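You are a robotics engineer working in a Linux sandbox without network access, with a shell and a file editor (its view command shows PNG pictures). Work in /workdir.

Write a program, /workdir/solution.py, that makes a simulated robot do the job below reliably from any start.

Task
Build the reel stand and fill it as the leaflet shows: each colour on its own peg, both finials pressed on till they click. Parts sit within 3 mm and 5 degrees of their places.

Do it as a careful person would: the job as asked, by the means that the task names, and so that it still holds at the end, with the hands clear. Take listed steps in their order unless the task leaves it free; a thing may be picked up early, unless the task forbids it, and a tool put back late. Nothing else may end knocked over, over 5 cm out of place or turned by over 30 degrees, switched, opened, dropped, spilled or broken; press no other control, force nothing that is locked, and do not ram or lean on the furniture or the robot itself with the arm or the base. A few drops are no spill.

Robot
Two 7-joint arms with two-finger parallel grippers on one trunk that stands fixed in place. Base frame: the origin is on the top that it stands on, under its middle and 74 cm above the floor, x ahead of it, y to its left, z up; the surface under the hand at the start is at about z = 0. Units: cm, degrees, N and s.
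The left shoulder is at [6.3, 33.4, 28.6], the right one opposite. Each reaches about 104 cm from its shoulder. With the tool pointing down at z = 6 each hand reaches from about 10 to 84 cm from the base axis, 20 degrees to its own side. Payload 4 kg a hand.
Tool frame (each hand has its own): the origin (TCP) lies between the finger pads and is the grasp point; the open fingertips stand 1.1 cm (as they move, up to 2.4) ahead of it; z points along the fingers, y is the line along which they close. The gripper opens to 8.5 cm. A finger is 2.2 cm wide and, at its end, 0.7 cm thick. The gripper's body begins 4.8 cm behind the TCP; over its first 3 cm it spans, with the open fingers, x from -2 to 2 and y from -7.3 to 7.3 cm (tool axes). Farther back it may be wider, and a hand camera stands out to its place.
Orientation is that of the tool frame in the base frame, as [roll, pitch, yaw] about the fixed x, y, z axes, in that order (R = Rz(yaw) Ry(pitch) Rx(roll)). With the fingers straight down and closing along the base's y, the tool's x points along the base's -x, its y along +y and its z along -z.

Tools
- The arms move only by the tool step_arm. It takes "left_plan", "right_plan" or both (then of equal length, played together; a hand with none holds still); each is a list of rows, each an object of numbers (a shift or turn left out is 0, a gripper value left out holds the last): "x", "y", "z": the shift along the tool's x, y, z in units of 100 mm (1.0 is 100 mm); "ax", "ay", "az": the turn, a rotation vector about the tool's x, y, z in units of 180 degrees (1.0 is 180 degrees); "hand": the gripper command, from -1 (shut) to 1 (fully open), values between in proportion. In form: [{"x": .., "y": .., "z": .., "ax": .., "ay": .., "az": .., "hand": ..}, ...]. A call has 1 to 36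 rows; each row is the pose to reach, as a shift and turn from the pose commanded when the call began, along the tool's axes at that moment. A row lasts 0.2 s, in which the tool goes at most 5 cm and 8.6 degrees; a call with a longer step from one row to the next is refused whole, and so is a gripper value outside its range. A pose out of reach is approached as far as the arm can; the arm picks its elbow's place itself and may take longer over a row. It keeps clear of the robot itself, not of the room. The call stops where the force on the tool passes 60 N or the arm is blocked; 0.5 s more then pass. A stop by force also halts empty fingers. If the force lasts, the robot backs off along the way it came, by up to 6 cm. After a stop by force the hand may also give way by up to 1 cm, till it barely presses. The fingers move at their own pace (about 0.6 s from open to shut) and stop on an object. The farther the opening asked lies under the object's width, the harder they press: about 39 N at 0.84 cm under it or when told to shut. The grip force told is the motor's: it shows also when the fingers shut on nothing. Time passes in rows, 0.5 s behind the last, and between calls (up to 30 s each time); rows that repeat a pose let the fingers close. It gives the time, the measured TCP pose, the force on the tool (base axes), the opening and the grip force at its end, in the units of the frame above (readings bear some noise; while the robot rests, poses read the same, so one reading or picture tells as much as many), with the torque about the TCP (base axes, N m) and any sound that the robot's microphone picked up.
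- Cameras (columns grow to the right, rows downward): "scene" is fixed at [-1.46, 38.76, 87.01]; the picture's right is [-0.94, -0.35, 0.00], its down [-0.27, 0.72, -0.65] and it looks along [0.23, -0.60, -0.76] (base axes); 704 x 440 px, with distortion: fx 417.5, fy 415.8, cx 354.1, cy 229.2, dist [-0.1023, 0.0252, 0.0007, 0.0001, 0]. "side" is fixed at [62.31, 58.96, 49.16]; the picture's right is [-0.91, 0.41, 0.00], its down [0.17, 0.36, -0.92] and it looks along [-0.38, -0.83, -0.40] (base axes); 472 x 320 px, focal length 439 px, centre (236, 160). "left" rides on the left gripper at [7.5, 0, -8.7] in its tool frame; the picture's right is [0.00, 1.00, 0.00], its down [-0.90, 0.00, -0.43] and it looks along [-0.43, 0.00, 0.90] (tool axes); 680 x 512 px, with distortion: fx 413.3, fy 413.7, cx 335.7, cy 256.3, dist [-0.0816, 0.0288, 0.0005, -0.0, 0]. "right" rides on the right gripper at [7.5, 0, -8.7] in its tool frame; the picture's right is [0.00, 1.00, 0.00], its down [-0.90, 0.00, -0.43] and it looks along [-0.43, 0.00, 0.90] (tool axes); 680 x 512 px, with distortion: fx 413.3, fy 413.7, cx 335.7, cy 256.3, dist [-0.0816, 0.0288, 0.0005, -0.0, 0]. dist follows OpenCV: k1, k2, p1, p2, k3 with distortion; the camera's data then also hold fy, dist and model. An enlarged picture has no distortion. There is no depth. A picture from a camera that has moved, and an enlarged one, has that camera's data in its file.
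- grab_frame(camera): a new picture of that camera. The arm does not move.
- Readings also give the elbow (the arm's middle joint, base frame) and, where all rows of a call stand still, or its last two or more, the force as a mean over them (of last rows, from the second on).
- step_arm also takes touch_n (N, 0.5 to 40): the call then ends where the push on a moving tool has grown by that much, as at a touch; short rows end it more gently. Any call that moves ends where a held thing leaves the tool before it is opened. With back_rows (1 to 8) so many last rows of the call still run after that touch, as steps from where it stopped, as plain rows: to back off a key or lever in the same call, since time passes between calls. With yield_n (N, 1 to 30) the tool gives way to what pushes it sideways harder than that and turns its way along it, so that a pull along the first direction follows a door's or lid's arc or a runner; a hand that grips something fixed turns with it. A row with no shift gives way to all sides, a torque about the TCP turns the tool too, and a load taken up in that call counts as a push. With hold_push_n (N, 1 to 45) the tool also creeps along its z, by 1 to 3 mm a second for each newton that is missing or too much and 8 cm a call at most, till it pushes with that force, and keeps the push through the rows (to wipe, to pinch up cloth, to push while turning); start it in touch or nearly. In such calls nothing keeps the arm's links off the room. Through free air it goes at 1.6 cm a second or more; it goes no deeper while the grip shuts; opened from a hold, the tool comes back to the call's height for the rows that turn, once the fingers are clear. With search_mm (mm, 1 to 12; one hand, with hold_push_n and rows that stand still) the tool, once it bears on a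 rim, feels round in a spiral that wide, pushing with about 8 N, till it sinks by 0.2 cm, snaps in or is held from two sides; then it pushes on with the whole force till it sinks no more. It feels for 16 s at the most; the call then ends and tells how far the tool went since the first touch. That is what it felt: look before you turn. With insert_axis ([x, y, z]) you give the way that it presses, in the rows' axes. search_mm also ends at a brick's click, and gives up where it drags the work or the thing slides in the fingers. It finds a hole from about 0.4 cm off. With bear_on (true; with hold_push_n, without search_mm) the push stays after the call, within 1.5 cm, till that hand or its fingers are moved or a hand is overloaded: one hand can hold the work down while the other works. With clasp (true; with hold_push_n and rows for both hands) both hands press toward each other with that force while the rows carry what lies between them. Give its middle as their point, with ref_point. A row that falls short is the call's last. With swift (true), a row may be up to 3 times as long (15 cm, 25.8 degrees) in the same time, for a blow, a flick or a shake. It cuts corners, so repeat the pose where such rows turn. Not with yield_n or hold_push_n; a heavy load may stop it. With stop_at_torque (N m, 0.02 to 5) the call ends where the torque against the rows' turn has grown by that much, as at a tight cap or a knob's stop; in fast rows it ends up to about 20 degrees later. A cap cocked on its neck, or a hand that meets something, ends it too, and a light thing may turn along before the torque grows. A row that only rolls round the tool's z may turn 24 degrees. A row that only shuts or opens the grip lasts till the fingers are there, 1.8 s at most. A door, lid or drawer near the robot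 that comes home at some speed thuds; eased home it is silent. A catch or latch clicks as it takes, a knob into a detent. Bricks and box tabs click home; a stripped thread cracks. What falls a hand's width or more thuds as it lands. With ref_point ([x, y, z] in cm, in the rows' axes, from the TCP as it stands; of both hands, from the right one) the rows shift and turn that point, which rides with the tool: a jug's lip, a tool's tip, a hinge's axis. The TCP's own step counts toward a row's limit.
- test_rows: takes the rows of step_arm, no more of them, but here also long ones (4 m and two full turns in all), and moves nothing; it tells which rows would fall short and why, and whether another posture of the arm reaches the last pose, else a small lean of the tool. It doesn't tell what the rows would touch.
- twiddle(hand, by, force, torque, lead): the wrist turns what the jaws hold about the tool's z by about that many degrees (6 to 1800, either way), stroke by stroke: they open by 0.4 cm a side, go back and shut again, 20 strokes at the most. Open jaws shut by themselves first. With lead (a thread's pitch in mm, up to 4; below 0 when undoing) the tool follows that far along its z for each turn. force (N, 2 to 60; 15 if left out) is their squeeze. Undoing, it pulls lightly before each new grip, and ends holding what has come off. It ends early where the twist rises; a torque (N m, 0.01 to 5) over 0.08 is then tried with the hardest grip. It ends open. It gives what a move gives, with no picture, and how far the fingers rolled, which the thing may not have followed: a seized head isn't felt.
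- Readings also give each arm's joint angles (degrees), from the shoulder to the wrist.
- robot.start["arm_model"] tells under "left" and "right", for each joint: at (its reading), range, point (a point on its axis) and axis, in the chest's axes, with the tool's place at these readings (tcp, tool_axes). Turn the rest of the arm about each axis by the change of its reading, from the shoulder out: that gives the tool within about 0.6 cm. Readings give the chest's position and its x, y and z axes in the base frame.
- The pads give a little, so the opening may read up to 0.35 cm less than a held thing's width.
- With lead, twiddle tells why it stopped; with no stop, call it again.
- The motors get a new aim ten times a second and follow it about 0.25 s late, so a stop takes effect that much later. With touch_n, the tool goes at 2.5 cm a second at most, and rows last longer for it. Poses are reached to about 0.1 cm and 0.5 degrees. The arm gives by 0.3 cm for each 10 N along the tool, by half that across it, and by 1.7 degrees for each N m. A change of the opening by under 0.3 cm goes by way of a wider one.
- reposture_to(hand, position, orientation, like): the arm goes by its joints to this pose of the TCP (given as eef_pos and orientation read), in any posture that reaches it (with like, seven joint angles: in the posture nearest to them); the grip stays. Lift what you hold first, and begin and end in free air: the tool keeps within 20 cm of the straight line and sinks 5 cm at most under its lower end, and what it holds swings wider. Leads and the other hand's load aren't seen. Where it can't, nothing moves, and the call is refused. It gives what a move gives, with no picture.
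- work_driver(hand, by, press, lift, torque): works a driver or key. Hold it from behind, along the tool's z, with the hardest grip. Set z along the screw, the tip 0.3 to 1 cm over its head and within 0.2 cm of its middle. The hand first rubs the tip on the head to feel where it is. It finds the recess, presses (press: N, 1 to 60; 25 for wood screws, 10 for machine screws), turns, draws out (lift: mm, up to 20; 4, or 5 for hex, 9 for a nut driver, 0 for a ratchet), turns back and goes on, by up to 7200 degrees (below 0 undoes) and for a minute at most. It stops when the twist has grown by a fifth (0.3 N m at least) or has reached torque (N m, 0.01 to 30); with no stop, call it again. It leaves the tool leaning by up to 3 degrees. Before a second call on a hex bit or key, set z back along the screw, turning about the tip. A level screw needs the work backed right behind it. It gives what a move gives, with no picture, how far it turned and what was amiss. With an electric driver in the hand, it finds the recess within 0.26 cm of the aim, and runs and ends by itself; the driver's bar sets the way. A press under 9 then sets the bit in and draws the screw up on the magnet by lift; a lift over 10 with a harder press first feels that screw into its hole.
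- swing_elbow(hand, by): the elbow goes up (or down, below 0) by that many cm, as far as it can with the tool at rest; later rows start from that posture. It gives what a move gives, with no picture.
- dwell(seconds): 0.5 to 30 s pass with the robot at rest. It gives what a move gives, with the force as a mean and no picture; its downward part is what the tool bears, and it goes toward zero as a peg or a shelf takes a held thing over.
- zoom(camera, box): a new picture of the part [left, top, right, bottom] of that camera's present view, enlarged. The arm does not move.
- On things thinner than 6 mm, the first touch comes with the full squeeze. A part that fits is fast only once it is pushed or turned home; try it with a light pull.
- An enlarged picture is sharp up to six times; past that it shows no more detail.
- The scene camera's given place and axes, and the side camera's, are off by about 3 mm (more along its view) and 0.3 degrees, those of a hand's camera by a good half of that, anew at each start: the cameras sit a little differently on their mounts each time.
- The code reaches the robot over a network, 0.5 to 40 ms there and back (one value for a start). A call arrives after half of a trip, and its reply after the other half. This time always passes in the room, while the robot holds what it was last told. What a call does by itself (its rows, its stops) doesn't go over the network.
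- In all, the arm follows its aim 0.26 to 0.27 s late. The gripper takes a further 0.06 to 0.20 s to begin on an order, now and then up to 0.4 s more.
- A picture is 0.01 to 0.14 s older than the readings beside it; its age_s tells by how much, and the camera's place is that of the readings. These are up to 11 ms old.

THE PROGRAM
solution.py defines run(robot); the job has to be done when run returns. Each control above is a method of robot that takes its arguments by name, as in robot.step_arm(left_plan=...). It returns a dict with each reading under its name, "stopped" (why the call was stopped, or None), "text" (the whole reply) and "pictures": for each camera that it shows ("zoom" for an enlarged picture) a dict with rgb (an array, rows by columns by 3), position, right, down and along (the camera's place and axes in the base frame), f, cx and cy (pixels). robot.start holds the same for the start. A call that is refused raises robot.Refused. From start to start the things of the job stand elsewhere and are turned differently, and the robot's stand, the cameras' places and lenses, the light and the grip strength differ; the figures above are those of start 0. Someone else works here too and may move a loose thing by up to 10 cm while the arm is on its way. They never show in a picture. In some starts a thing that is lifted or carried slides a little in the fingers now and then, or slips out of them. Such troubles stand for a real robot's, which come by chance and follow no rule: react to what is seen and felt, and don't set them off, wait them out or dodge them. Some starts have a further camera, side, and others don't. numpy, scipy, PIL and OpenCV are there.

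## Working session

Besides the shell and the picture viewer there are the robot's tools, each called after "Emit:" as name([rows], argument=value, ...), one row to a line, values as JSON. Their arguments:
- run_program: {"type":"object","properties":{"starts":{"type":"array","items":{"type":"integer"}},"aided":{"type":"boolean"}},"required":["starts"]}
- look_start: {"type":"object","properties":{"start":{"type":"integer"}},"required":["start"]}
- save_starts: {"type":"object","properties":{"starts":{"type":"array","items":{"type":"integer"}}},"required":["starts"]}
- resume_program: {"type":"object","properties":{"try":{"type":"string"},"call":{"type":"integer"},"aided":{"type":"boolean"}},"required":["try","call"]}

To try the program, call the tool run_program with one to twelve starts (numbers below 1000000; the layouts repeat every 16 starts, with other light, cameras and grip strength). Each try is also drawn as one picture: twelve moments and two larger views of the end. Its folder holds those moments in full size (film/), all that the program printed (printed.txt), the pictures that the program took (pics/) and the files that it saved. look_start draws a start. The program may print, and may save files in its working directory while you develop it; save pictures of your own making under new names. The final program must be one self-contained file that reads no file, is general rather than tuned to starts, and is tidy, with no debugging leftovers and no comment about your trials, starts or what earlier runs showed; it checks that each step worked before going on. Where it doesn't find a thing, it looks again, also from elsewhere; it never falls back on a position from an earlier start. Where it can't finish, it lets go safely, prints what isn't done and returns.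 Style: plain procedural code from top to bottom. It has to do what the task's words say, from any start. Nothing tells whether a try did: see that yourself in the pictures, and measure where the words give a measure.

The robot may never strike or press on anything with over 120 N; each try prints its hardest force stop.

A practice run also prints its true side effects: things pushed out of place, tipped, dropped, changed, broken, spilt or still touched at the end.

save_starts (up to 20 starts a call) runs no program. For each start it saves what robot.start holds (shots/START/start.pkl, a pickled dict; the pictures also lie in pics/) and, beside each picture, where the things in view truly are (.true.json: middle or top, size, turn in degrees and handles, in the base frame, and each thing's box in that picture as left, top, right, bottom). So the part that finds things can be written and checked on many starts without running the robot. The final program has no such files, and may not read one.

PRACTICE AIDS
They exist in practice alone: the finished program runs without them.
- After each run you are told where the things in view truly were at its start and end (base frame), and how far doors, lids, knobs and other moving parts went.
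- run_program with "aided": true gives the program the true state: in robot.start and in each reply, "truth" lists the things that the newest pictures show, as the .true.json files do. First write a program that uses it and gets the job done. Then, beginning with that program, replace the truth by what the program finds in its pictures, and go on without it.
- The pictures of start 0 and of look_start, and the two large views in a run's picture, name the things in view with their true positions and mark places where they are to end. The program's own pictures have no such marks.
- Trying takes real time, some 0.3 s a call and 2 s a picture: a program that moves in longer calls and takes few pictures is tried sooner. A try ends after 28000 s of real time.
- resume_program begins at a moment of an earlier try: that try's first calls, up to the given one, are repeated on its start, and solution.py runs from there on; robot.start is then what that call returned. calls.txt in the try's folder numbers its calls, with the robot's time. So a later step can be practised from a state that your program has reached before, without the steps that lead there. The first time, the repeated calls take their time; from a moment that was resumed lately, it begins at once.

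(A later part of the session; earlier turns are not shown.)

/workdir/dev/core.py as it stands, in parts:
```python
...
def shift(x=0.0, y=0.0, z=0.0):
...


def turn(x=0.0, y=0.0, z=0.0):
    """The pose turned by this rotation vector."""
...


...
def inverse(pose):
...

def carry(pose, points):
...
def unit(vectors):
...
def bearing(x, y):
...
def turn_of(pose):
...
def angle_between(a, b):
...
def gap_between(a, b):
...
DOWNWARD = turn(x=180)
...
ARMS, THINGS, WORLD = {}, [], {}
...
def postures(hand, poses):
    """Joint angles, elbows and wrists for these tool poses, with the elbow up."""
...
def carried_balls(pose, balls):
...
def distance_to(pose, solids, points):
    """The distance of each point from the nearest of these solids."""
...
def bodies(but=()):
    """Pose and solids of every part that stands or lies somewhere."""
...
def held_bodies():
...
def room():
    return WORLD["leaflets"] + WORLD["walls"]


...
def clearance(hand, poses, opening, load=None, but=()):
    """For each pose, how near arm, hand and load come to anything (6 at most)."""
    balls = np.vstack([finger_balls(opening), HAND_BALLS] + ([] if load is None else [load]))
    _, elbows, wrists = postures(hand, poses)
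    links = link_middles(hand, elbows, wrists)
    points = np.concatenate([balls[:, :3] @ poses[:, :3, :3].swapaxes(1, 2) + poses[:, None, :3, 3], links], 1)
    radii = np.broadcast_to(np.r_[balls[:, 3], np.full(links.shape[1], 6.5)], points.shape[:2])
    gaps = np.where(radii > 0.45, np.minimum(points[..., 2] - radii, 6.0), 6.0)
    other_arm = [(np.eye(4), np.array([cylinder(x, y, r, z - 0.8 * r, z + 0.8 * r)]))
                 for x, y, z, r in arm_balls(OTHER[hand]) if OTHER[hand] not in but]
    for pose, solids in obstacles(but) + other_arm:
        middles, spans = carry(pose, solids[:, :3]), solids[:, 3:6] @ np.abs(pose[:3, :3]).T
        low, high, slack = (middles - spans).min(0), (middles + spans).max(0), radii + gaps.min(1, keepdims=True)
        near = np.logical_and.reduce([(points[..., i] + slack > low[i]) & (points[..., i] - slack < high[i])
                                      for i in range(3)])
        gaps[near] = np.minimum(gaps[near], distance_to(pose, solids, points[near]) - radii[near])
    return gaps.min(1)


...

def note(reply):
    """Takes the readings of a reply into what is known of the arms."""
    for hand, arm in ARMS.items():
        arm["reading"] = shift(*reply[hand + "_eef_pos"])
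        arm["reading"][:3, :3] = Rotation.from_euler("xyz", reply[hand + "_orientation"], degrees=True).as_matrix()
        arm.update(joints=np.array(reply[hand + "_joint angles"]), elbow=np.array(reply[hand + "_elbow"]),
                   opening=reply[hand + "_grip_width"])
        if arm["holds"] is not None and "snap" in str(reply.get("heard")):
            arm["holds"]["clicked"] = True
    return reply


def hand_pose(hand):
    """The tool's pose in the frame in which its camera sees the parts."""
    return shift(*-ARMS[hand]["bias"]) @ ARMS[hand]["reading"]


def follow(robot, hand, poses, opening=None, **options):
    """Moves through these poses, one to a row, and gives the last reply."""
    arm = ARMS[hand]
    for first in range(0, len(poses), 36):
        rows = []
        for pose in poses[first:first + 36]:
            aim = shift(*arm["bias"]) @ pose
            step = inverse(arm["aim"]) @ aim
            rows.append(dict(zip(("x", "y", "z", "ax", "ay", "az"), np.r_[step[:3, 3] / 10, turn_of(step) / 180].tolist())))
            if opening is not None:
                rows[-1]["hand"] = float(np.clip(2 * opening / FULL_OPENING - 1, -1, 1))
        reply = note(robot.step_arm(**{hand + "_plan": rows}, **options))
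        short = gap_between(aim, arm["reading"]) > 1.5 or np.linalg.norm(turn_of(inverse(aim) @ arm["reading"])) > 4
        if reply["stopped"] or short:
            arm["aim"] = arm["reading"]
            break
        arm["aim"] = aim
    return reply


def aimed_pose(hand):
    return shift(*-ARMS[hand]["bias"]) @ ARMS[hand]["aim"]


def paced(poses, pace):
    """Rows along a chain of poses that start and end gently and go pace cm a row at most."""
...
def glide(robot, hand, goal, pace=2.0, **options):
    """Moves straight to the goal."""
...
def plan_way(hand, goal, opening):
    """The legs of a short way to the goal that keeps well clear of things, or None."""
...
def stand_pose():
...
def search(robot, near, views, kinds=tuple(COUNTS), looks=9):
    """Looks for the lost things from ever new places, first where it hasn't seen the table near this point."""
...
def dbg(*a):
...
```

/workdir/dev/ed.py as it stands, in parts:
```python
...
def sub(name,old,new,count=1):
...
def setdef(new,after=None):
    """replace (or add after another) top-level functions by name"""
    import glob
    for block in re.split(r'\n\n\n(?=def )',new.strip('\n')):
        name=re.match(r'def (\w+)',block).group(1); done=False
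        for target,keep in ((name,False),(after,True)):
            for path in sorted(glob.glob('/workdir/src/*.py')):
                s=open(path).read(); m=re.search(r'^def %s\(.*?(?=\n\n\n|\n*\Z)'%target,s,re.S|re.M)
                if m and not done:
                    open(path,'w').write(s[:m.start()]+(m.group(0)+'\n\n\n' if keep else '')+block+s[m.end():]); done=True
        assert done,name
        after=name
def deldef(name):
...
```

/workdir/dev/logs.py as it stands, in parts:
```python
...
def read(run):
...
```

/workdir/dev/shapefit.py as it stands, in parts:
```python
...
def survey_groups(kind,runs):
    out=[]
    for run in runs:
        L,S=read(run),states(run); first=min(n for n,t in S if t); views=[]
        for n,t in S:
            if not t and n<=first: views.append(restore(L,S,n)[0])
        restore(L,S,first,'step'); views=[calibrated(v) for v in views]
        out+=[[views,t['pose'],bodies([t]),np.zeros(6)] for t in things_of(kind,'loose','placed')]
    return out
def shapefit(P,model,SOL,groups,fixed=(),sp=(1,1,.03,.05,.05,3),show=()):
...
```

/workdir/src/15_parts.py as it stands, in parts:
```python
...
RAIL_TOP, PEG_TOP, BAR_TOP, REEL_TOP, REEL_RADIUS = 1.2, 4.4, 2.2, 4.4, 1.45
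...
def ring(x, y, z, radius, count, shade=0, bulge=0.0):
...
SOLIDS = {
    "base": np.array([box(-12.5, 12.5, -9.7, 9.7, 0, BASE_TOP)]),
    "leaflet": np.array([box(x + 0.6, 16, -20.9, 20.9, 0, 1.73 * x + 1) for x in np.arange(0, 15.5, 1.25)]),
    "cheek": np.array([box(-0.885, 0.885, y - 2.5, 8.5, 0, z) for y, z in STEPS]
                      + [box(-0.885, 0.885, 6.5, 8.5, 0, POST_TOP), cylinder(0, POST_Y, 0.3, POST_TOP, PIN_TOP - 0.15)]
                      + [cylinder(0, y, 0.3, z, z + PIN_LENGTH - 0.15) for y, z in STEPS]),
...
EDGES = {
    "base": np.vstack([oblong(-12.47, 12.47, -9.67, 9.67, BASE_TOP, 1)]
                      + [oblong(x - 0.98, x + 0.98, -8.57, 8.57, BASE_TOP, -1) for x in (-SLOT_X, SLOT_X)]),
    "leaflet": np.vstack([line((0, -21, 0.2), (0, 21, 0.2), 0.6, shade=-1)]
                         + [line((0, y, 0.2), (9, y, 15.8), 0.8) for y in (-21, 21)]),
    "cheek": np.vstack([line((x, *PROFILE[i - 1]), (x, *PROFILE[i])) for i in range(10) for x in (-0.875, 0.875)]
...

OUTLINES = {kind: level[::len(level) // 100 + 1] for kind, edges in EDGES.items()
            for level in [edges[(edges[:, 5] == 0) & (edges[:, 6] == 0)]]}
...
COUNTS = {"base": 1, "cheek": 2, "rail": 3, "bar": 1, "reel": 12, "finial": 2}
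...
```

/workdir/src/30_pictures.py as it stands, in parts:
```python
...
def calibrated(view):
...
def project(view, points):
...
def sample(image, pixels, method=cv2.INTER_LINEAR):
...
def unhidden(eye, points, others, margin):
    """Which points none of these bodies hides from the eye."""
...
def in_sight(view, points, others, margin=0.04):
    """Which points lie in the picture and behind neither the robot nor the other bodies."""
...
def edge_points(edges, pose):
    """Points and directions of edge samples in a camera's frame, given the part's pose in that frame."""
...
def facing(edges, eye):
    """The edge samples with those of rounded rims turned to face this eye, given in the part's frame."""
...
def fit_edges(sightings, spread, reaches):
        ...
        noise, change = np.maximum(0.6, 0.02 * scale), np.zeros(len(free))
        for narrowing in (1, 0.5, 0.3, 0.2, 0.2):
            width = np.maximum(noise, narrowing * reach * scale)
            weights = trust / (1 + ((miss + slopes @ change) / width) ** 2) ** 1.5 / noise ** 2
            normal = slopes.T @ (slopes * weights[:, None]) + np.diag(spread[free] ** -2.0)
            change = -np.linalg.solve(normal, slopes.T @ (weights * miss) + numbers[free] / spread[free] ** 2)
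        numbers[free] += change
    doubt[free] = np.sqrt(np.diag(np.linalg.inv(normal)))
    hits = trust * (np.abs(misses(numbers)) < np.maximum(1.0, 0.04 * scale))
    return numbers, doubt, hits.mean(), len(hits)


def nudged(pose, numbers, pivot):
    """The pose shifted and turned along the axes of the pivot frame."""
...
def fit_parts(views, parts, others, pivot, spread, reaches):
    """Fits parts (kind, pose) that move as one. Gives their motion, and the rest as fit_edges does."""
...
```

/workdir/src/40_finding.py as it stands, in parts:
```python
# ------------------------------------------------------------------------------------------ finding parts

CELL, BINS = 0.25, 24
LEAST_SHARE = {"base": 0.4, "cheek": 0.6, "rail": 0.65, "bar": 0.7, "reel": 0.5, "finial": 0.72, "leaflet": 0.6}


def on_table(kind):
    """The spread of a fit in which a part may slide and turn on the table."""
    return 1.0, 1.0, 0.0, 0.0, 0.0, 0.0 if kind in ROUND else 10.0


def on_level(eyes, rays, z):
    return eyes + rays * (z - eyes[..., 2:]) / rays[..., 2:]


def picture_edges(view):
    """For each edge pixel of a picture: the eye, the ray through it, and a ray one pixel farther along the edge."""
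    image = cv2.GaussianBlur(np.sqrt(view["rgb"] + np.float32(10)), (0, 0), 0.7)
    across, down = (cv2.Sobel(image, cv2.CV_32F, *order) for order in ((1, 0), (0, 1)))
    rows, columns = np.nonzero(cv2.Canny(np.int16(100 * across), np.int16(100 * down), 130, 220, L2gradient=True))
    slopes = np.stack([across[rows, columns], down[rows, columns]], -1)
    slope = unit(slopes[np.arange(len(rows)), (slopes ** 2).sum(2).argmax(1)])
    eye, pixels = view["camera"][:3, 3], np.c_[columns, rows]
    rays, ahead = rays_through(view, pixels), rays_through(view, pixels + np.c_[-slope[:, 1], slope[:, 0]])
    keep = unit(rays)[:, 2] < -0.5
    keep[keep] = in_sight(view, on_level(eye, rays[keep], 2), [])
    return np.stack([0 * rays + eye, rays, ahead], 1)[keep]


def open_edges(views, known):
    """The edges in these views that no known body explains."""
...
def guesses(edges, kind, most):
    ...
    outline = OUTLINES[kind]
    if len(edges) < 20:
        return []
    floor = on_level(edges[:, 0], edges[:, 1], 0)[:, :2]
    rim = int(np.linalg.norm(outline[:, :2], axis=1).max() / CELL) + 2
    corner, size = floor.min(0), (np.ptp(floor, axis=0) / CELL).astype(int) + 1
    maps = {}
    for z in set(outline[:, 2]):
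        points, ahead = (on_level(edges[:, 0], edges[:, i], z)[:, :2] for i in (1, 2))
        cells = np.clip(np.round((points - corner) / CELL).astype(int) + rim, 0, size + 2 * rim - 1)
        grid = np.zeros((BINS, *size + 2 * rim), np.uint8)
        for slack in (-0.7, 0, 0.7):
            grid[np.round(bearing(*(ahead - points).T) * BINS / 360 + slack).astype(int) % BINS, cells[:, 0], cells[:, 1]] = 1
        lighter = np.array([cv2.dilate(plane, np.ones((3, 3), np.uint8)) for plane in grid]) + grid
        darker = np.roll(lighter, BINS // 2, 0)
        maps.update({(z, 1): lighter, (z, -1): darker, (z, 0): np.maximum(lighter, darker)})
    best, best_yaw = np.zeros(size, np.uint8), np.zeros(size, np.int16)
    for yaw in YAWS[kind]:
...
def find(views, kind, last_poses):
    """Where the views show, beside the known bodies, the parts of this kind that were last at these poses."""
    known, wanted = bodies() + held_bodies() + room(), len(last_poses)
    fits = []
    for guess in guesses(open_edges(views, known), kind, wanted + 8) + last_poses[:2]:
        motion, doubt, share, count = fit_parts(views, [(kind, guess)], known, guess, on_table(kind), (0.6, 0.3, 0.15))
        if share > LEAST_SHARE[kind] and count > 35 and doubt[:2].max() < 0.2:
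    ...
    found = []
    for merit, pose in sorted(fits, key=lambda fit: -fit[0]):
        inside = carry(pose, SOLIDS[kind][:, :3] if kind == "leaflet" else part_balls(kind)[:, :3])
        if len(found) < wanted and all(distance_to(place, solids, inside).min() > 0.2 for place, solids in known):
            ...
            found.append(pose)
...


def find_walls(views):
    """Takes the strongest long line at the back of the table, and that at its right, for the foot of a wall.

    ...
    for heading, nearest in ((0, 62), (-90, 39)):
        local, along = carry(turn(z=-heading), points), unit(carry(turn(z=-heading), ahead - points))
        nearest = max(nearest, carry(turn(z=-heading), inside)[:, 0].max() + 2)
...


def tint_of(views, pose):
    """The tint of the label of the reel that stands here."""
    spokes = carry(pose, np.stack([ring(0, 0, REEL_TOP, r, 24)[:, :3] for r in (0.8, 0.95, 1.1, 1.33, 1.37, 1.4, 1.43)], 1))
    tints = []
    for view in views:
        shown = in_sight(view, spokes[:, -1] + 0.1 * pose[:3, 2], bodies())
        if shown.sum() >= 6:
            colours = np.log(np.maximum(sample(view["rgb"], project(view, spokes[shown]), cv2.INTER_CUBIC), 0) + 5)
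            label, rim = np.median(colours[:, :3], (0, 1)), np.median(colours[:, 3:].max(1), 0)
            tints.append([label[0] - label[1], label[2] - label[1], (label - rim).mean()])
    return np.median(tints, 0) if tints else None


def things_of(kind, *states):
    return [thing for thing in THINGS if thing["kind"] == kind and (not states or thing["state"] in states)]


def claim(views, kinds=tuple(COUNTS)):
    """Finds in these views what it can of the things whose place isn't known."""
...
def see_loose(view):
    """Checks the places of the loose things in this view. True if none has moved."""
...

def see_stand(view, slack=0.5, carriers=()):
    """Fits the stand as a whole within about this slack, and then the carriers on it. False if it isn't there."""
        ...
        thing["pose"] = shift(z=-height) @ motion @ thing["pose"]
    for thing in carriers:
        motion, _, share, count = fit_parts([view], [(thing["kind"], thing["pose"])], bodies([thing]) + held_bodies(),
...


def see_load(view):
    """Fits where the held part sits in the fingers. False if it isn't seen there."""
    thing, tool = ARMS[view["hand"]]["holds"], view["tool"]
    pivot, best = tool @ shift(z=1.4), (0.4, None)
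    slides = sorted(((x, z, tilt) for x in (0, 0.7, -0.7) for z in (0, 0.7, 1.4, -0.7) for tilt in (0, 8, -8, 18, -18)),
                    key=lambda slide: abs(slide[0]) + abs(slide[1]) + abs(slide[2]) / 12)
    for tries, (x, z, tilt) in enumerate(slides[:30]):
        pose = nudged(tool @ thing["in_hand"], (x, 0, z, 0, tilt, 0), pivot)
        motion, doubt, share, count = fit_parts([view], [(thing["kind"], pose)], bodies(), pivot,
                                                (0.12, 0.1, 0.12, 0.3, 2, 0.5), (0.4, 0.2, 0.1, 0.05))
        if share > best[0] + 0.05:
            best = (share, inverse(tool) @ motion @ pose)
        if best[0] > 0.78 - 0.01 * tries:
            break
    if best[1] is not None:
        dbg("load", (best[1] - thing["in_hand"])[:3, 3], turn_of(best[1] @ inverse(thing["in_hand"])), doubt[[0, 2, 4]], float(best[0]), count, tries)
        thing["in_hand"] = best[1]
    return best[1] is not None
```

View /workdir/view/p.png

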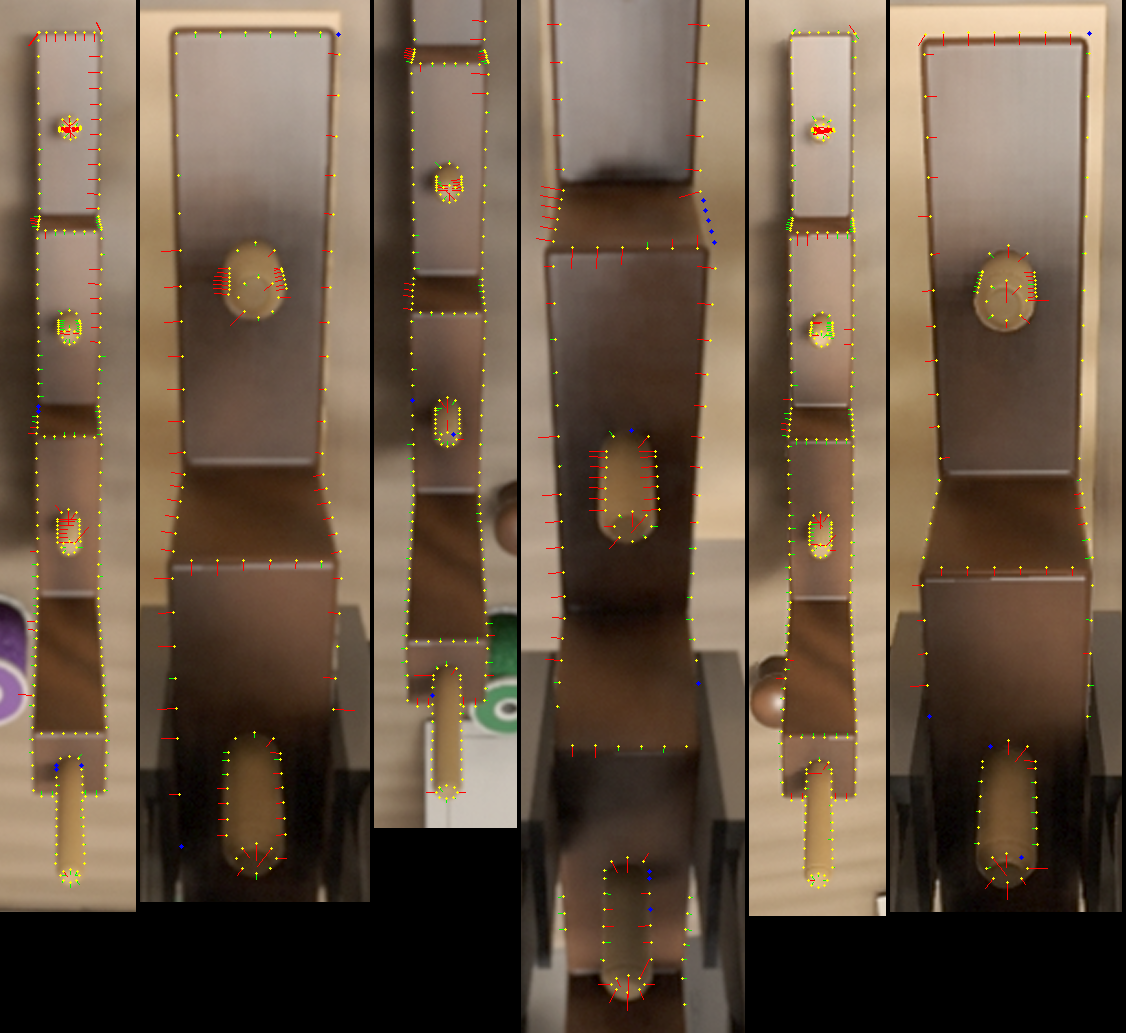

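```bash
cd /workdir/dev
python3 - <<'E'
from ed import *
p='/workdir/src/15_parts.py'; s=open(p).read()
s=s[:s.index('OUTLINES = {')]+'''COUNTS = {"base": 1, "leaflet": 1, "cheek": 2, "rail": 3, "bar": 1, "reel": 12, "finial": 2}
ROUND = ("reel", "finial")


def fill(solids):
    """Balls (middle, radius) that fill these solids."""
    balls = []
    for solid in solids:
        radius = solid[3:6].min()
        spans = [np.linspace(radius - half, half - radius, int(np.ceil((half - radius) / max(0.7, radius / 2))) + 1)
                 for half in solid[3:6]]
        offsets = np.stack(np.meshgrid(*spans), -1).reshape(-1, 3)
        balls += [[*solid[:3] + offset, radius] for offset in offsets
                  if not solid[6] or np.hypot(*offset[:2]) + radius < solid[3] + 0.01]
    return np.array(balls)


BALLS = {kind: fill(solids) for kind, solids in SOLIDS.items()}
BALLS["finial"] = np.array([[0, 0, 0.89, 0.89], [0, 0, 1.8, 1.09]])


def resting(kind, attitude, level=0.0):
    """The pose of a part that is turned like this, with its middle over the origin and its lowest point at this level."""
    middles, corners = carry(attitude, BALLS[kind][:, :3]), carry(attitude, EDGES[kind][:, :3])
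    x, y, _ = (middles.min(0) + middles.max(0)) / 2
    return shift(-x, -y, level - min(corners[:, 2].min(), (middles[:, 2] - BALLS[kind][:, 3]).min())) @ attitude
'''
open(p,'w').write(s)
deldef('part_balls')
import glob,re
for f in glob.glob('/workdir/src/*.py'):
    s=open(f).read(); t=re.sub(r'part_balls\((kind|thing\["kind"\]|step\["kind"\])\)',r'BALLS[\1]',s).replace('room()','WORLD["walls"]').replace('def WORLD["walls"]:\n    return WORLD["leaflets"] + WORLD["walls"]\n\n\n','')
    open(f,'w').write(t)
sub('20','gaps = np.where(radii > 0.45, np.minimum(points[..., 2] - radii, 6.0), 6.0)','gaps = np.where((radii > 0.45) | (points[..., 2] < radii), np.minimum(points[..., 2] - radii, 6.0), 6.0)')
sub('20','def note(reply):','''class Slipped(Exception):
    """The held part has left the fingers of the hand that is named."""


def note(reply):''')
setdef('''
def note(reply):
    """Takes the readings of a reply into what is known of the arms and of what they hold."""
    for hand, arm in ARMS.items():
        arm["reading"] = shift(*reply[hand + "_eef_pos"])
        arm["reading"][:3, :3] = Rotation.from_euler("xyz", reply[hand + "_orientation"], degrees=True).as_matrix()
        arm.update(joints=np.array(reply[hand + "_joint angles"]), elbow=np.array(reply[hand + "_elbow"]),
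                   opening=reply[hand + "_grip_width"])
    for hand, arm in ARMS.items():
        thing = arm["holds"]
        if thing is not None and "snap" in str(reply.get("heard")):
            thing["clicked"] = True
        if thing is not None and arm["opening"] < 0.8:
            thing.update(state="lost", pose=hand_pose(hand) @ thing["in_hand"], failed=[])
            arm.update(holds=None, aim=arm["reading"])
            raise Slipped(hand)
    return reply


def settle(robot, hand, goal, swing=60):
    """Goes to a near pose by the joints, which ends more exactly than rows do and keeps the elbow up.

    The joints swing by so many degrees at most toward that posture. False if the arm is stopped.
    """
    arm = ARMS[hand]
    aim = shift(*arm["bias"]) @ goal
    ahead = postures(hand, aim[None])[0][0] - arm["joints"]
    like = arm["joints"] + ahead * min(1, swing / np.abs(ahead).max())
    try:
        reply = note(robot.reposture_to(
            hand=hand, position=aim[:3, 3].tolist(), like=like.tolist(),
            orientation=Rotation.from_matrix(aim[:3, :3]).as_euler("xyz", degrees=True).tolist()))
        arm["aim"] = arm["reading"] if reply["stopped"] else aim
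    except robot.Refused:
        reply = glide(robot, hand, goal, 1.0)
    return not reply["stopped"]


def travel(robot, hand, goals, opening=None):
    """Goes to the first of the goals to which there is a free way. False if the arm doesn't arrive at one."""
    for goal in goals:
        legs = plan_way(hand, goal, max(ARMS[hand]["opening"], opening or 0))
        if legs is not None:
            up, over, down = legs
            swings = np.abs(np.diff(postures(hand, over)[0], axis=0)).max(1)
            stages = np.cumsum(np.maximum(swings / 32, np.linalg.norm(np.diff(over[:, :3, 3], axis=0), axis=1) / 10))
            stops = over[1:][np.diff(stages // 1, append=-1) != 0]
            return (not follow(robot, hand, paced(up, 3.0), opening)["stopped"]
                    and all(settle(robot, hand, stop) for stop in stops)
                    and (gap_between(over[-1], goal) < 0.05 or
                         not follow(robot, hand, paced(down, 3.0))["stopped"] and settle(robot, hand, goal))
                    and gap_between(hand_pose(hand), goal) < 0.5)
        dbg("no way", hand, aimed_pose(hand)[:3, 3], goal[:3, 3])
    return False


def shown_edges(view, kind, pose, others):
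    """The edge samples of a part that this view should show."""
    eye = view["camera"][:3, 3]
    edges = facing(EDGES[kind], carry(inverse(pose), eye))
    points, directions = edge_points(edges, inverse(view["camera"]) @ pose)
    sideways = np.abs((unit(points) * directions).sum(1)) < 0.975
    points = carry(view["camera"], points)
    return edges[sideways & in_sight(view, points, others) & unhidden(eye, points, [(pose, SOLIDS[kind])], -0.02)]
''')
sub('30','np.maximum(1.0, 0.04 * scale))','np.maximum(1.0, 0.06 * scale))')
E
python3 - <<'E'
p='/workdir/src/40_finding.py'; s=open(p).read()
import re
def get(name): return re.search(r'^def %s\(.*?(?=\n\n\n|\n*\Z)'%name,s,re.S|re.M).group(0)+'\n\n\n'
new='''# ------------------------------------------------------------------------------------------ finding parts

CELL, BINS, SAMPLES = 0.25, 24, 60
LEAST_SHARE = {"base": 0.4, "leaflet": 0.6, "cheek": 0.6, "rail": 0.65, "bar": 0.7, "reel": 0.6, "finial": 0.72}
YAWS = {"base": range(0, 180, 2), "leaflet": range(-40, 41), "cheek": range(0, 360, 3), "rail": range(0, 360, 2),
        "bar": range(0, 360, 2), "reel": range(0, 360, 12), "finial": range(0, 360, 15)}
# The ways in which a fallen part may be turned, lying or leaning on something.
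TUMBLES = {"cheek": [turn(x=lean) @ turn(y=roll) for roll in range(-108, 109, 9) for lean in (0, -7, 7, -14, 14)],
           "rail": [turn(y=lean) @ turn(x=roll) for roll in range(-120, 121, 30) for lean in range(0, 36, 5)],
           "bar": [turn(y=lean) @ turn(x=roll) for roll in range(0, 180, 30) for lean in range(0, 56, 5)],
           "reel": [turn(y=lean) for lean in range(0, 91, 15)],
           "finial": [turn(y=lean) for lean in (0, 28, 56, 84, 112, 140)]}


'''+get('on_level')+'''def sliding(kind, pose):
    """The pivot and the spread of a fit in which a part may slide and turn on what it rests on."""
    spins = kind in ROUND and abs(pose[2, 2]) > 0.99
    return shift(*pose[:3, 3]), np.array([1.0, 1.0, 0.0, 0.0, 0.0, 0.0 if spins else 10.0])


def floating(kind, pose):
    """The pivot and the spread of a fit in which a part may move in every way."""
    return pose @ shift(*BALLS[kind][:, :3].mean(0)), np.array([1.0, 1.0, 1.0, 15.0, 15.0, 0.0 if kind in ROUND else 15.0])


def upright(pose):
    """Whether a part stands on the table as it was laid out."""
    return pose[2, 2] > 0.9999 and abs(pose[2, 3]) < 0.01


'''+get('picture_edges')+'''def open_edges(view, known, z=0.0):
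    """The edges in a view as points and directions at this height, apart from those that known bodies would hide."""
    if view["edges"] is None:
        view["edges"] = picture_edges(view)
    points, ahead = (on_level(view["edges"][:, 0], view["edges"][:, i], z) for i in (1, 2))
    eye = view["camera"][:3, 3]
    shown = unhidden(eye, points + 1.5 * unit(points - eye), known, 0.2)
    return points[shown], unit(ahead - points)[shown]


def outline(kind, rest):
    """Points, directions and shades of the edges that a part in this pose shows from above."""
    camera = shift(z=300) @ DOWNWARD
    edges = facing(EDGES[kind], carry(inverse(rest), camera[:3, 3]))
    points, directions = edge_points(edges, inverse(camera) @ rest)
    points, directions = carry(camera, points), directions @ camera[:3, :3].T
    shown = np.flatnonzero(unhidden(camera[:3, 3], points + [0, 0, 0.6], [(rest, SOLIDS[kind])], 0.06)
                           & (np.abs(directions[:, 2]) < 0.8))
    shown = shown[np.linspace(0, len(shown) - 1, SAMPLES).astype(int)]
    return points[shown], directions[shown], edges[shown, 7] * (rest[2, 2] > 0.9)


def edge_map(views, known, z, corner, size):
    """By direction and by cell of the table, how well these views show an edge at this height (4 at most)."""
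    total = np.zeros((BINS, size, size), np.uint8)
    for view in views:
        points, directions = open_edges(view, known, z)
        cells = np.clip(np.round((points[:, :2] - corner) / CELL).astype(int), 0, size - 1)
        grid = np.zeros_like(total)
        for slack in (-0.7, 0, 0.7):
            bins = np.round(bearing(*directions[:, :2].T) * BINS / 360 + slack).astype(int) % BINS
            grid[bins, cells[:, 0], cells[:, 1]] = 1
        total += np.array([cv2.dilate(plane, np.ones((3, 3), np.uint8)) for plane in grid]) + grid
    return np.minimum(total, 4)


def guesses(views, known, kind, rests, area, most):
    """Rough poses of a part in one of these rests within the area (x, y, half width), by how much of its outline shows."""
    rim, size = int((np.abs(EDGES[kind][:, :3]).max() + 2) / CELL), int(2 * area[2] / CELL)
    corner = np.array(area[:2]) - area[2]
    maps, peaks = {}, []
    for rest in rests:
        points, directions, shades = outline(kind, rest)
        keys = [(round(3 * z) / 3, shade != 0) for z, shade in zip(points[:, 2], shades)]
        for z, shaded in set(keys) - set(maps):
            grid = edge_map(views, known, z, corner - rim * CELL, size + 2 * rim)
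            maps[z, shaded] = grid if shaded else np.maximum(grid[:BINS // 2], grid[BINS // 2:])
        best, best_yaw = np.zeros((size, size), np.uint8), np.zeros((size, size), np.int16)
        for yaw in [0] if kind in ROUND and rest[2, 2] > 0.99 else YAWS[kind]:
            cells = np.round(carry(turn(z=yaw), points)[:, :2] / CELL).astype(int) + rim
            bins = np.round((bearing(*directions[:, :2].T) + yaw + 180 * (shades < 0)) * BINS / 360).astype(int)
            votes = np.zeros_like(best)
            for (i, j), k, key in zip(cells.tolist(), bins.tolist(), keys):
                votes += maps[key][k % len(maps[key]), i:i + size, j:j + size]
            best_yaw[votes > best] = yaw
            best = np.maximum(best, votes)
        for _ in range(1 + most // len(rests)):
            i, j = np.unravel_index(best.argmax(), best.shape)
            peaks.append((int(best[i, j]), shift(*corner + CELL * np.array([i, j])) @ turn(z=best_yaw[i, j]) @ rest))
            cv2.circle(best, (int(j), int(i)), int(1.5 / CELL), 0, -1)
    return [pose for votes, pose in sorted(peaks, key=lambda peak: -peak[0])[:most] if votes > 0.6 * SAMPLES]


def best_fits(views, known, kind, poses, freedom, wanted):
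    """Fits a part from each of these rough poses, and gives the best fits that leave each other room."""
    fits, found = [], []
    for pose in poses:
        motion, doubt, share, count = fit_parts(views, [(kind, pose)], known, *freedom(kind, pose), (0.6, 0.3, 0.15))
        if share > LEAST_SHARE[kind] and count > 35 and doubt[:3].max() < 0.2:
            fits.append((share * count / (count + 0.2 * len(EDGES[kind])), motion @ pose))
    for merit, pose in sorted(fits, key=lambda fit: -fit[0]):
        balls = carried_balls(pose, BALLS[kind])
        distances = np.min([balls[:, 2]] + [distance_to(*body, balls[:, :3]) for body in known + found], 0)
        if len(found) < wanted and distances.min() > -0.35 and (distances - balls[:, 3]).min() < 0.8:
            dbg("found", kind, pose[:3, 3], pose[2, :3], float(merit))
            found.append((pose, SOLIDS[kind]))
    return [pose for pose, _ in found]


def find_standing(views, kind, lost):
    """Where the views show these lost things standing on the table, beside the known bodies."""
    known = bodies() + held_bodies() + WORLD["walls"]
    eyes = np.array([view["camera"][:3, 3] for view in views])
    area = (*eyes[:, :2].mean(0), eyes[:, 2].max() + np.ptp(eyes[:, :2], axis=0).max() / 2)
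    poses = guesses(views, known, kind, [np.eye(4)], area, len(lost) + 8)
    return best_fits(views, known, kind, poses + [thing["pose"] for thing in lost[:2] if upright(thing["pose"])], sliding, len(lost))


def find_fallen(views, kind, lost, near):
    """Where views from several sides show these lost things near this point, however they lie and on whatever."""
    known = bodies() + WORLD["walls"]
    rests = [resting(kind, attitude, level) for attitude in TUMBLES[kind] for level in np.arange(0, TOP_LEVELS[kind], 1.6)]
    poses = best_fits(views, known, kind, guesses(views, known, kind, rests, (*near[:2], 24), 40), floating, len(lost))
    return [shift(*pose[:2, 3]) @ turn(z=bearing(*pose[:2, 0]))
            if np.abs(carry(pose, EDGES[kind][:, :3])[:, 2] - EDGES[kind][:, 2]).max() < 0.5 else pose for pose in poses]


def find_walls(views):
    """Takes the strongest long line at the back of the table, and that at its right, for the foot of a wall.

    While a wall isn't seen, the arms keep out of all room beyond the parts and their own first places.
    """
    points, directions = (np.concatenate(part) for part in zip(*(open_edges(view, bodies()) for view in views)))
'''+get('find_walls').split('for i in (1, 2))\n')[1].replace('unit(carry(turn(z=-heading), ahead - points))','carry(turn(z=-heading), directions)')+'''def tint_of(views, pose):
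    """The tint of the label of the reel at this pose, which is the same at both ends."""
    spokes = np.stack([ring(0, 0, REEL_TOP, r, 24)[:, :3] for r in (0.8, 0.95, 1.1, 1.33, 1.37, 1.4, 1.43)], 1)
    tints = []
    for view in views:
        for end in (pose, pose @ shift(z=REEL_TOP) @ DOWNWARD):
            shown = in_sight(view, carry(end, spokes[:, -1] + [0, 0, 0.1]), bodies())
            if shown.sum() >= 6 and angle_between(end[:3, 2], view["camera"][:3, 3] - carry(end, [0, 0, REEL_TOP])) < 75:
                pixels = project(view, carry(end, spokes[shown]))
                colours = np.log(np.maximum(sample(view["rgb"], pixels, cv2.INTER_CUBIC), 0) + 5)
                label, rim = np.median(colours[:, :3], (0, 1)), np.median(colours[:, 3:].max(1), 0)
                tints.append([label[0] - label[1], label[2] - label[1], (label - rim).mean()])
    return np.median(tints, 0) if tints else None


'''+get('things_of')+'''def claim(views, kinds=tuple(COUNTS), fallen_near=None):
    """Finds in these views what it can of the things whose place isn't known."""
    for kind in kinds:
        lost = things_of(kind, "lost")
        if not lost:
            continue
        poses = find_standing(views, kind, lost) if fallen_near is None else find_fallen(views, kind, lost, fallen_near)
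        tints = [tint_of(views, pose) if kind == "reel" else np.zeros(3) for pose in poses]
        costs = [[(0.3 if thing["tint"] is None or tint is None else np.linalg.norm(thing["tint"] - tint))
                  + 0.002 * gap_between(thing["pose"], pose) for pose, tint in zip(poses, tints)] for thing in lost]
        for i, j in zip(*linear_sum_assignment(np.reshape(costs, (len(lost), len(poses))))):
            if lost[i]["tint"] is None:
                lost[i]["tint"] = tints[j]
            if lost[i]["tint"] is not None:
                lost[i].update(pose=poses[j], state="loose")


'''+get('calibrate')+'''def see_loose(view, wanted):
    """Checks the places of the loose things in this view. Those that are wanted count as lost if they aren't seen."""
    doubtful = []
    for thing in THINGS:
        if thing["state"] == "loose" and gap_between(thing["pose"], view["camera"]) < 1.7 * view["camera"][2, 3]:
            kind, pose = thing["kind"], thing["pose"]
            pivot, spread = sliding(kind, pose)
            motion, doubt, share, count = fit_parts([view], [(kind, pose)], bodies([thing]) + held_bodies(), pivot,
                                                    0.3 * spread, (0.5, 0.25, 0.1))
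            if count > 35 and share > 0.72:
                thing["pose"] = motion @ pose
            elif count > 35:
                dbg("doubtful", kind, pose[:2, 3], float(share), count)
                thing["state"] = "lost"
                doubtful.append((thing, share))
    claim([view])
    for thing, share in doubtful:
        if share > 0.55 or not any(thing is one for one in wanted):
            thing["state"] = "loose"


def fit_stand(views, pose, slack):
    """Fits the stand's frame as a whole from this rough pose. Gives the share of its edges seen, and its motion."""
    frame = [thing for thing in THINGS if thing["state"] == "placed" and thing["kind"] not in ROUND]
    jump = pose @ inverse(stand_pose())
    motion, doubt, share, count = fit_parts(
        views, [(thing["kind"], jump @ thing["pose"]) for thing in frame], bodies(frame) + held_bodies(),
        pose, (slack, slack, min(slack / 3, 0.06), 0, 0, 4 * slack), (0.2 + slack, 0.3, 0.15, 0.08))
    dbg("stand", (motion @ pose - stand_pose())[:3, 3], turn_of(motion @ jump)[2], doubt[[0, 1, 2, 5]], float(share), count)
    return share * (count > 20), motion @ jump


def move_stand(motion):
    for thing in THINGS:
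        if thing["state"] == "placed":
            thing["pose"] = shift(z=-motion[2, 3]) @ motion @ thing["pose"]


def see_stand(view, slack=0.5, carriers=()):
    """Fits the stand within about this slack, and then the carriers on it. False if it isn't there."""
    share, motion = fit_stand([view], stand_pose(), slack)
    if share < 0.65:
        return False
    arm = ARMS[view["hand"]]
    change = np.clip(arm["offset"][2] - motion[2, 3], -0.3, 0.3) - arm["offset"][2]
    arm.update(offset=arm["offset"] + [0, 0, change], bias=arm["bias"] - [0, 0, change])
    calibrated(view)
    move_stand(motion)
'''+'    for thing in carriers:'+get('see_stand').split('    for thing in carriers:')[1]+'''def see_load(view):
    """Fits where the held part sits in the fingers. False if it isn't seen there.

    Unless the picture plainly shows that it has slid, it keeps the height and the tilt that it had.
    """
    thing, tool = ARMS[view["hand"]]["holds"], view["tool"]
    kind, held, pads, reaches = thing["kind"], tool @ thing["in_hand"], tool @ shift(z=1.4), (0.4, 0.2, 0.1, 0.05)
    motion, _, best_share, count = fit_parts([view], [(kind, held)], bodies(), tool @ thing["footing"],
                                             (0.1, 0.1, 0, 0, 0, 0 if kind in ROUND else 0.5), reaches)
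    if count < 15:
        return True
    points, steady, steady_share, best = shown_edges(view, kind, held, [])[:, :3], motion @ held, best_share, motion @ held
    slides = sorted(((x, z, tilt) for x in (0, 0.7, -0.7) for z in (0, 0.7, 1.4, -0.7) for tilt in (0, 8, -8, 18, -18)),
                    key=lambda slide: abs(slide[0]) + abs(slide[1]) + abs(slide[2]) / 12)
    for tries, (x, z, tilt) in enumerate(slides[:30]):
        pose = nudged(held, (x, 0, z, 0, tilt, 0), pads)
        motion, _, share, count = fit_parts([view], [(kind, pose)], bodies(), pads, (0.12, 0.1, 0.12, 0.3, 2, 0.5), reaches)
        moved = [np.abs(project(view, carry(motion @ pose, points)) - project(view, carry(old, points))).max()
                 for old in (steady, held)]
        if tries == 0:
            dbg("moved", np.array(moved), float(steady_share), float(share))
        if (moved[0] > 2.5 or moved[1] > 6) and share > (max(best_share, steady_share + 0.1) if tries else best_share - 0.03):
            best_share, best = share, motion @ pose
        if best_share > 0.82 - 0.005 * tries:
            break
    dbg("load", (best - held)[:3, 3], turn_of(inverse(held) @ best), best is not steady, float(best_share), count, tries)
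    if best_share > 0.4:
        thing["in_hand"] = inverse(tool) @ best
    return best_share > 0.4
'''
new=new.replace('''"finial": [turn(y=lean) for lean in (0, 28, 56, 84, 112, 140)]}
''','''"finial": [turn(y=lean) for lean in (0, 28, 56, 84, 112, 140)]}
# How high up it may have come to rest.
TOP_LEVELS = {"cheek": 4, "rail": 11, "bar": 18, "reel": 15, "finial": 18}
''').replace("points, steady, steady_share, best = shown_edges(view, kind, held, [])[:, :3], motion @ held, best_share, motion @ held","points, steady, steady_share = shown_edges(view, kind, held, [])[:, :3], motion @ held, best_share\n    best = steady")
open(p,'w').write(new)
E
python3 build.py; cat t5.py both.sh
```

```text
from sv import *
import sys
for n in map(int,sys.argv[1:]):
    views,truth=load(n); t=time.time(); log=[]; core.dbg=lambda *a: log.append(a)
    tr=read(survey_run(n))[0][2]['truth']
    claim(views,['base']); find_walls(views); calibrate(views,THINGS[:1]); WORLD['walls']=[]
    WORLD["leaflets"] = [(pose, SOLIDS["leaflet"]) for pose in find(views, "leaflet", 2, 0.65)]
    claim(views, ["cheek", "rail"])
    calibrate(views, [thing for thing in THINGS if thing["state"] == "loose"])
    claim(views); find_walls(views)
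    err=max(min(np.linalg.norm(th['pose'][:2,3]-t_['centre'][:2]) for th in THINGS if t_['name'].endswith(th['kind'])) for t_ in tr)
    R=things_of('reel','loose'); i,j=linear_sum_assignment([[((r['tint']-np.array(c))**2).sum() for c in TINTS.values()] for r in R])
    named={list(TINTS)[b]:R[a] for a,b in zip(i,j)}
    bad=[t_['name'] for t_ in tr if t_['name'].endswith('reel') and (t_['name'].split()[0] not in named or np.linalg.norm(named[t_['name'].split()[0]]['pose'][:2,3]-t_['centre'][:2])>1)]
    print(n,'e%.2f'%err,bad,[th['kind'] for th in THINGS if th['state']=='lost'],' '.join('%.2f'%min([a[3] for a in log if a[0]=='found' and a[1]==k]+[1]) for k in COUNTS),
      'L',*[(a[2][:2].round(0).tolist(),round(a[3],2)) for a in log if a[0]=='found' and a[1]=='leaflet'],'W',*['%.0f/%d'%a[2:] for a in log if a[0]=='wall'],'let',*[np.array(a[1]) for a in log if a[0]=='lettering'],round(bearing(*things_of('bar')[0]['pose'][:2,0])),'%.0fs'%(time.time()-t),flush=True)
    pickle.dump((THINGS,{k:WORLD[k] for k in('leaflets','walls')},{h:(a['offset'],a['mount']) for h,a in ARMS.items()}),open('/workdir/dev/found%d.pkl'%n,'wb'))
#!/bin/bash
export OMP_NUM_THREADS=1 OPENBLAS_NUM_THREADS=1
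python3 $1 0 1 2 3 4 5 6 7 > /tmp/a 2>&1 & python3 $1 8 9 10 11 12 13 14 15 > /tmp/b 2>&1; wait; cat /tmp/a /tmp/b
```

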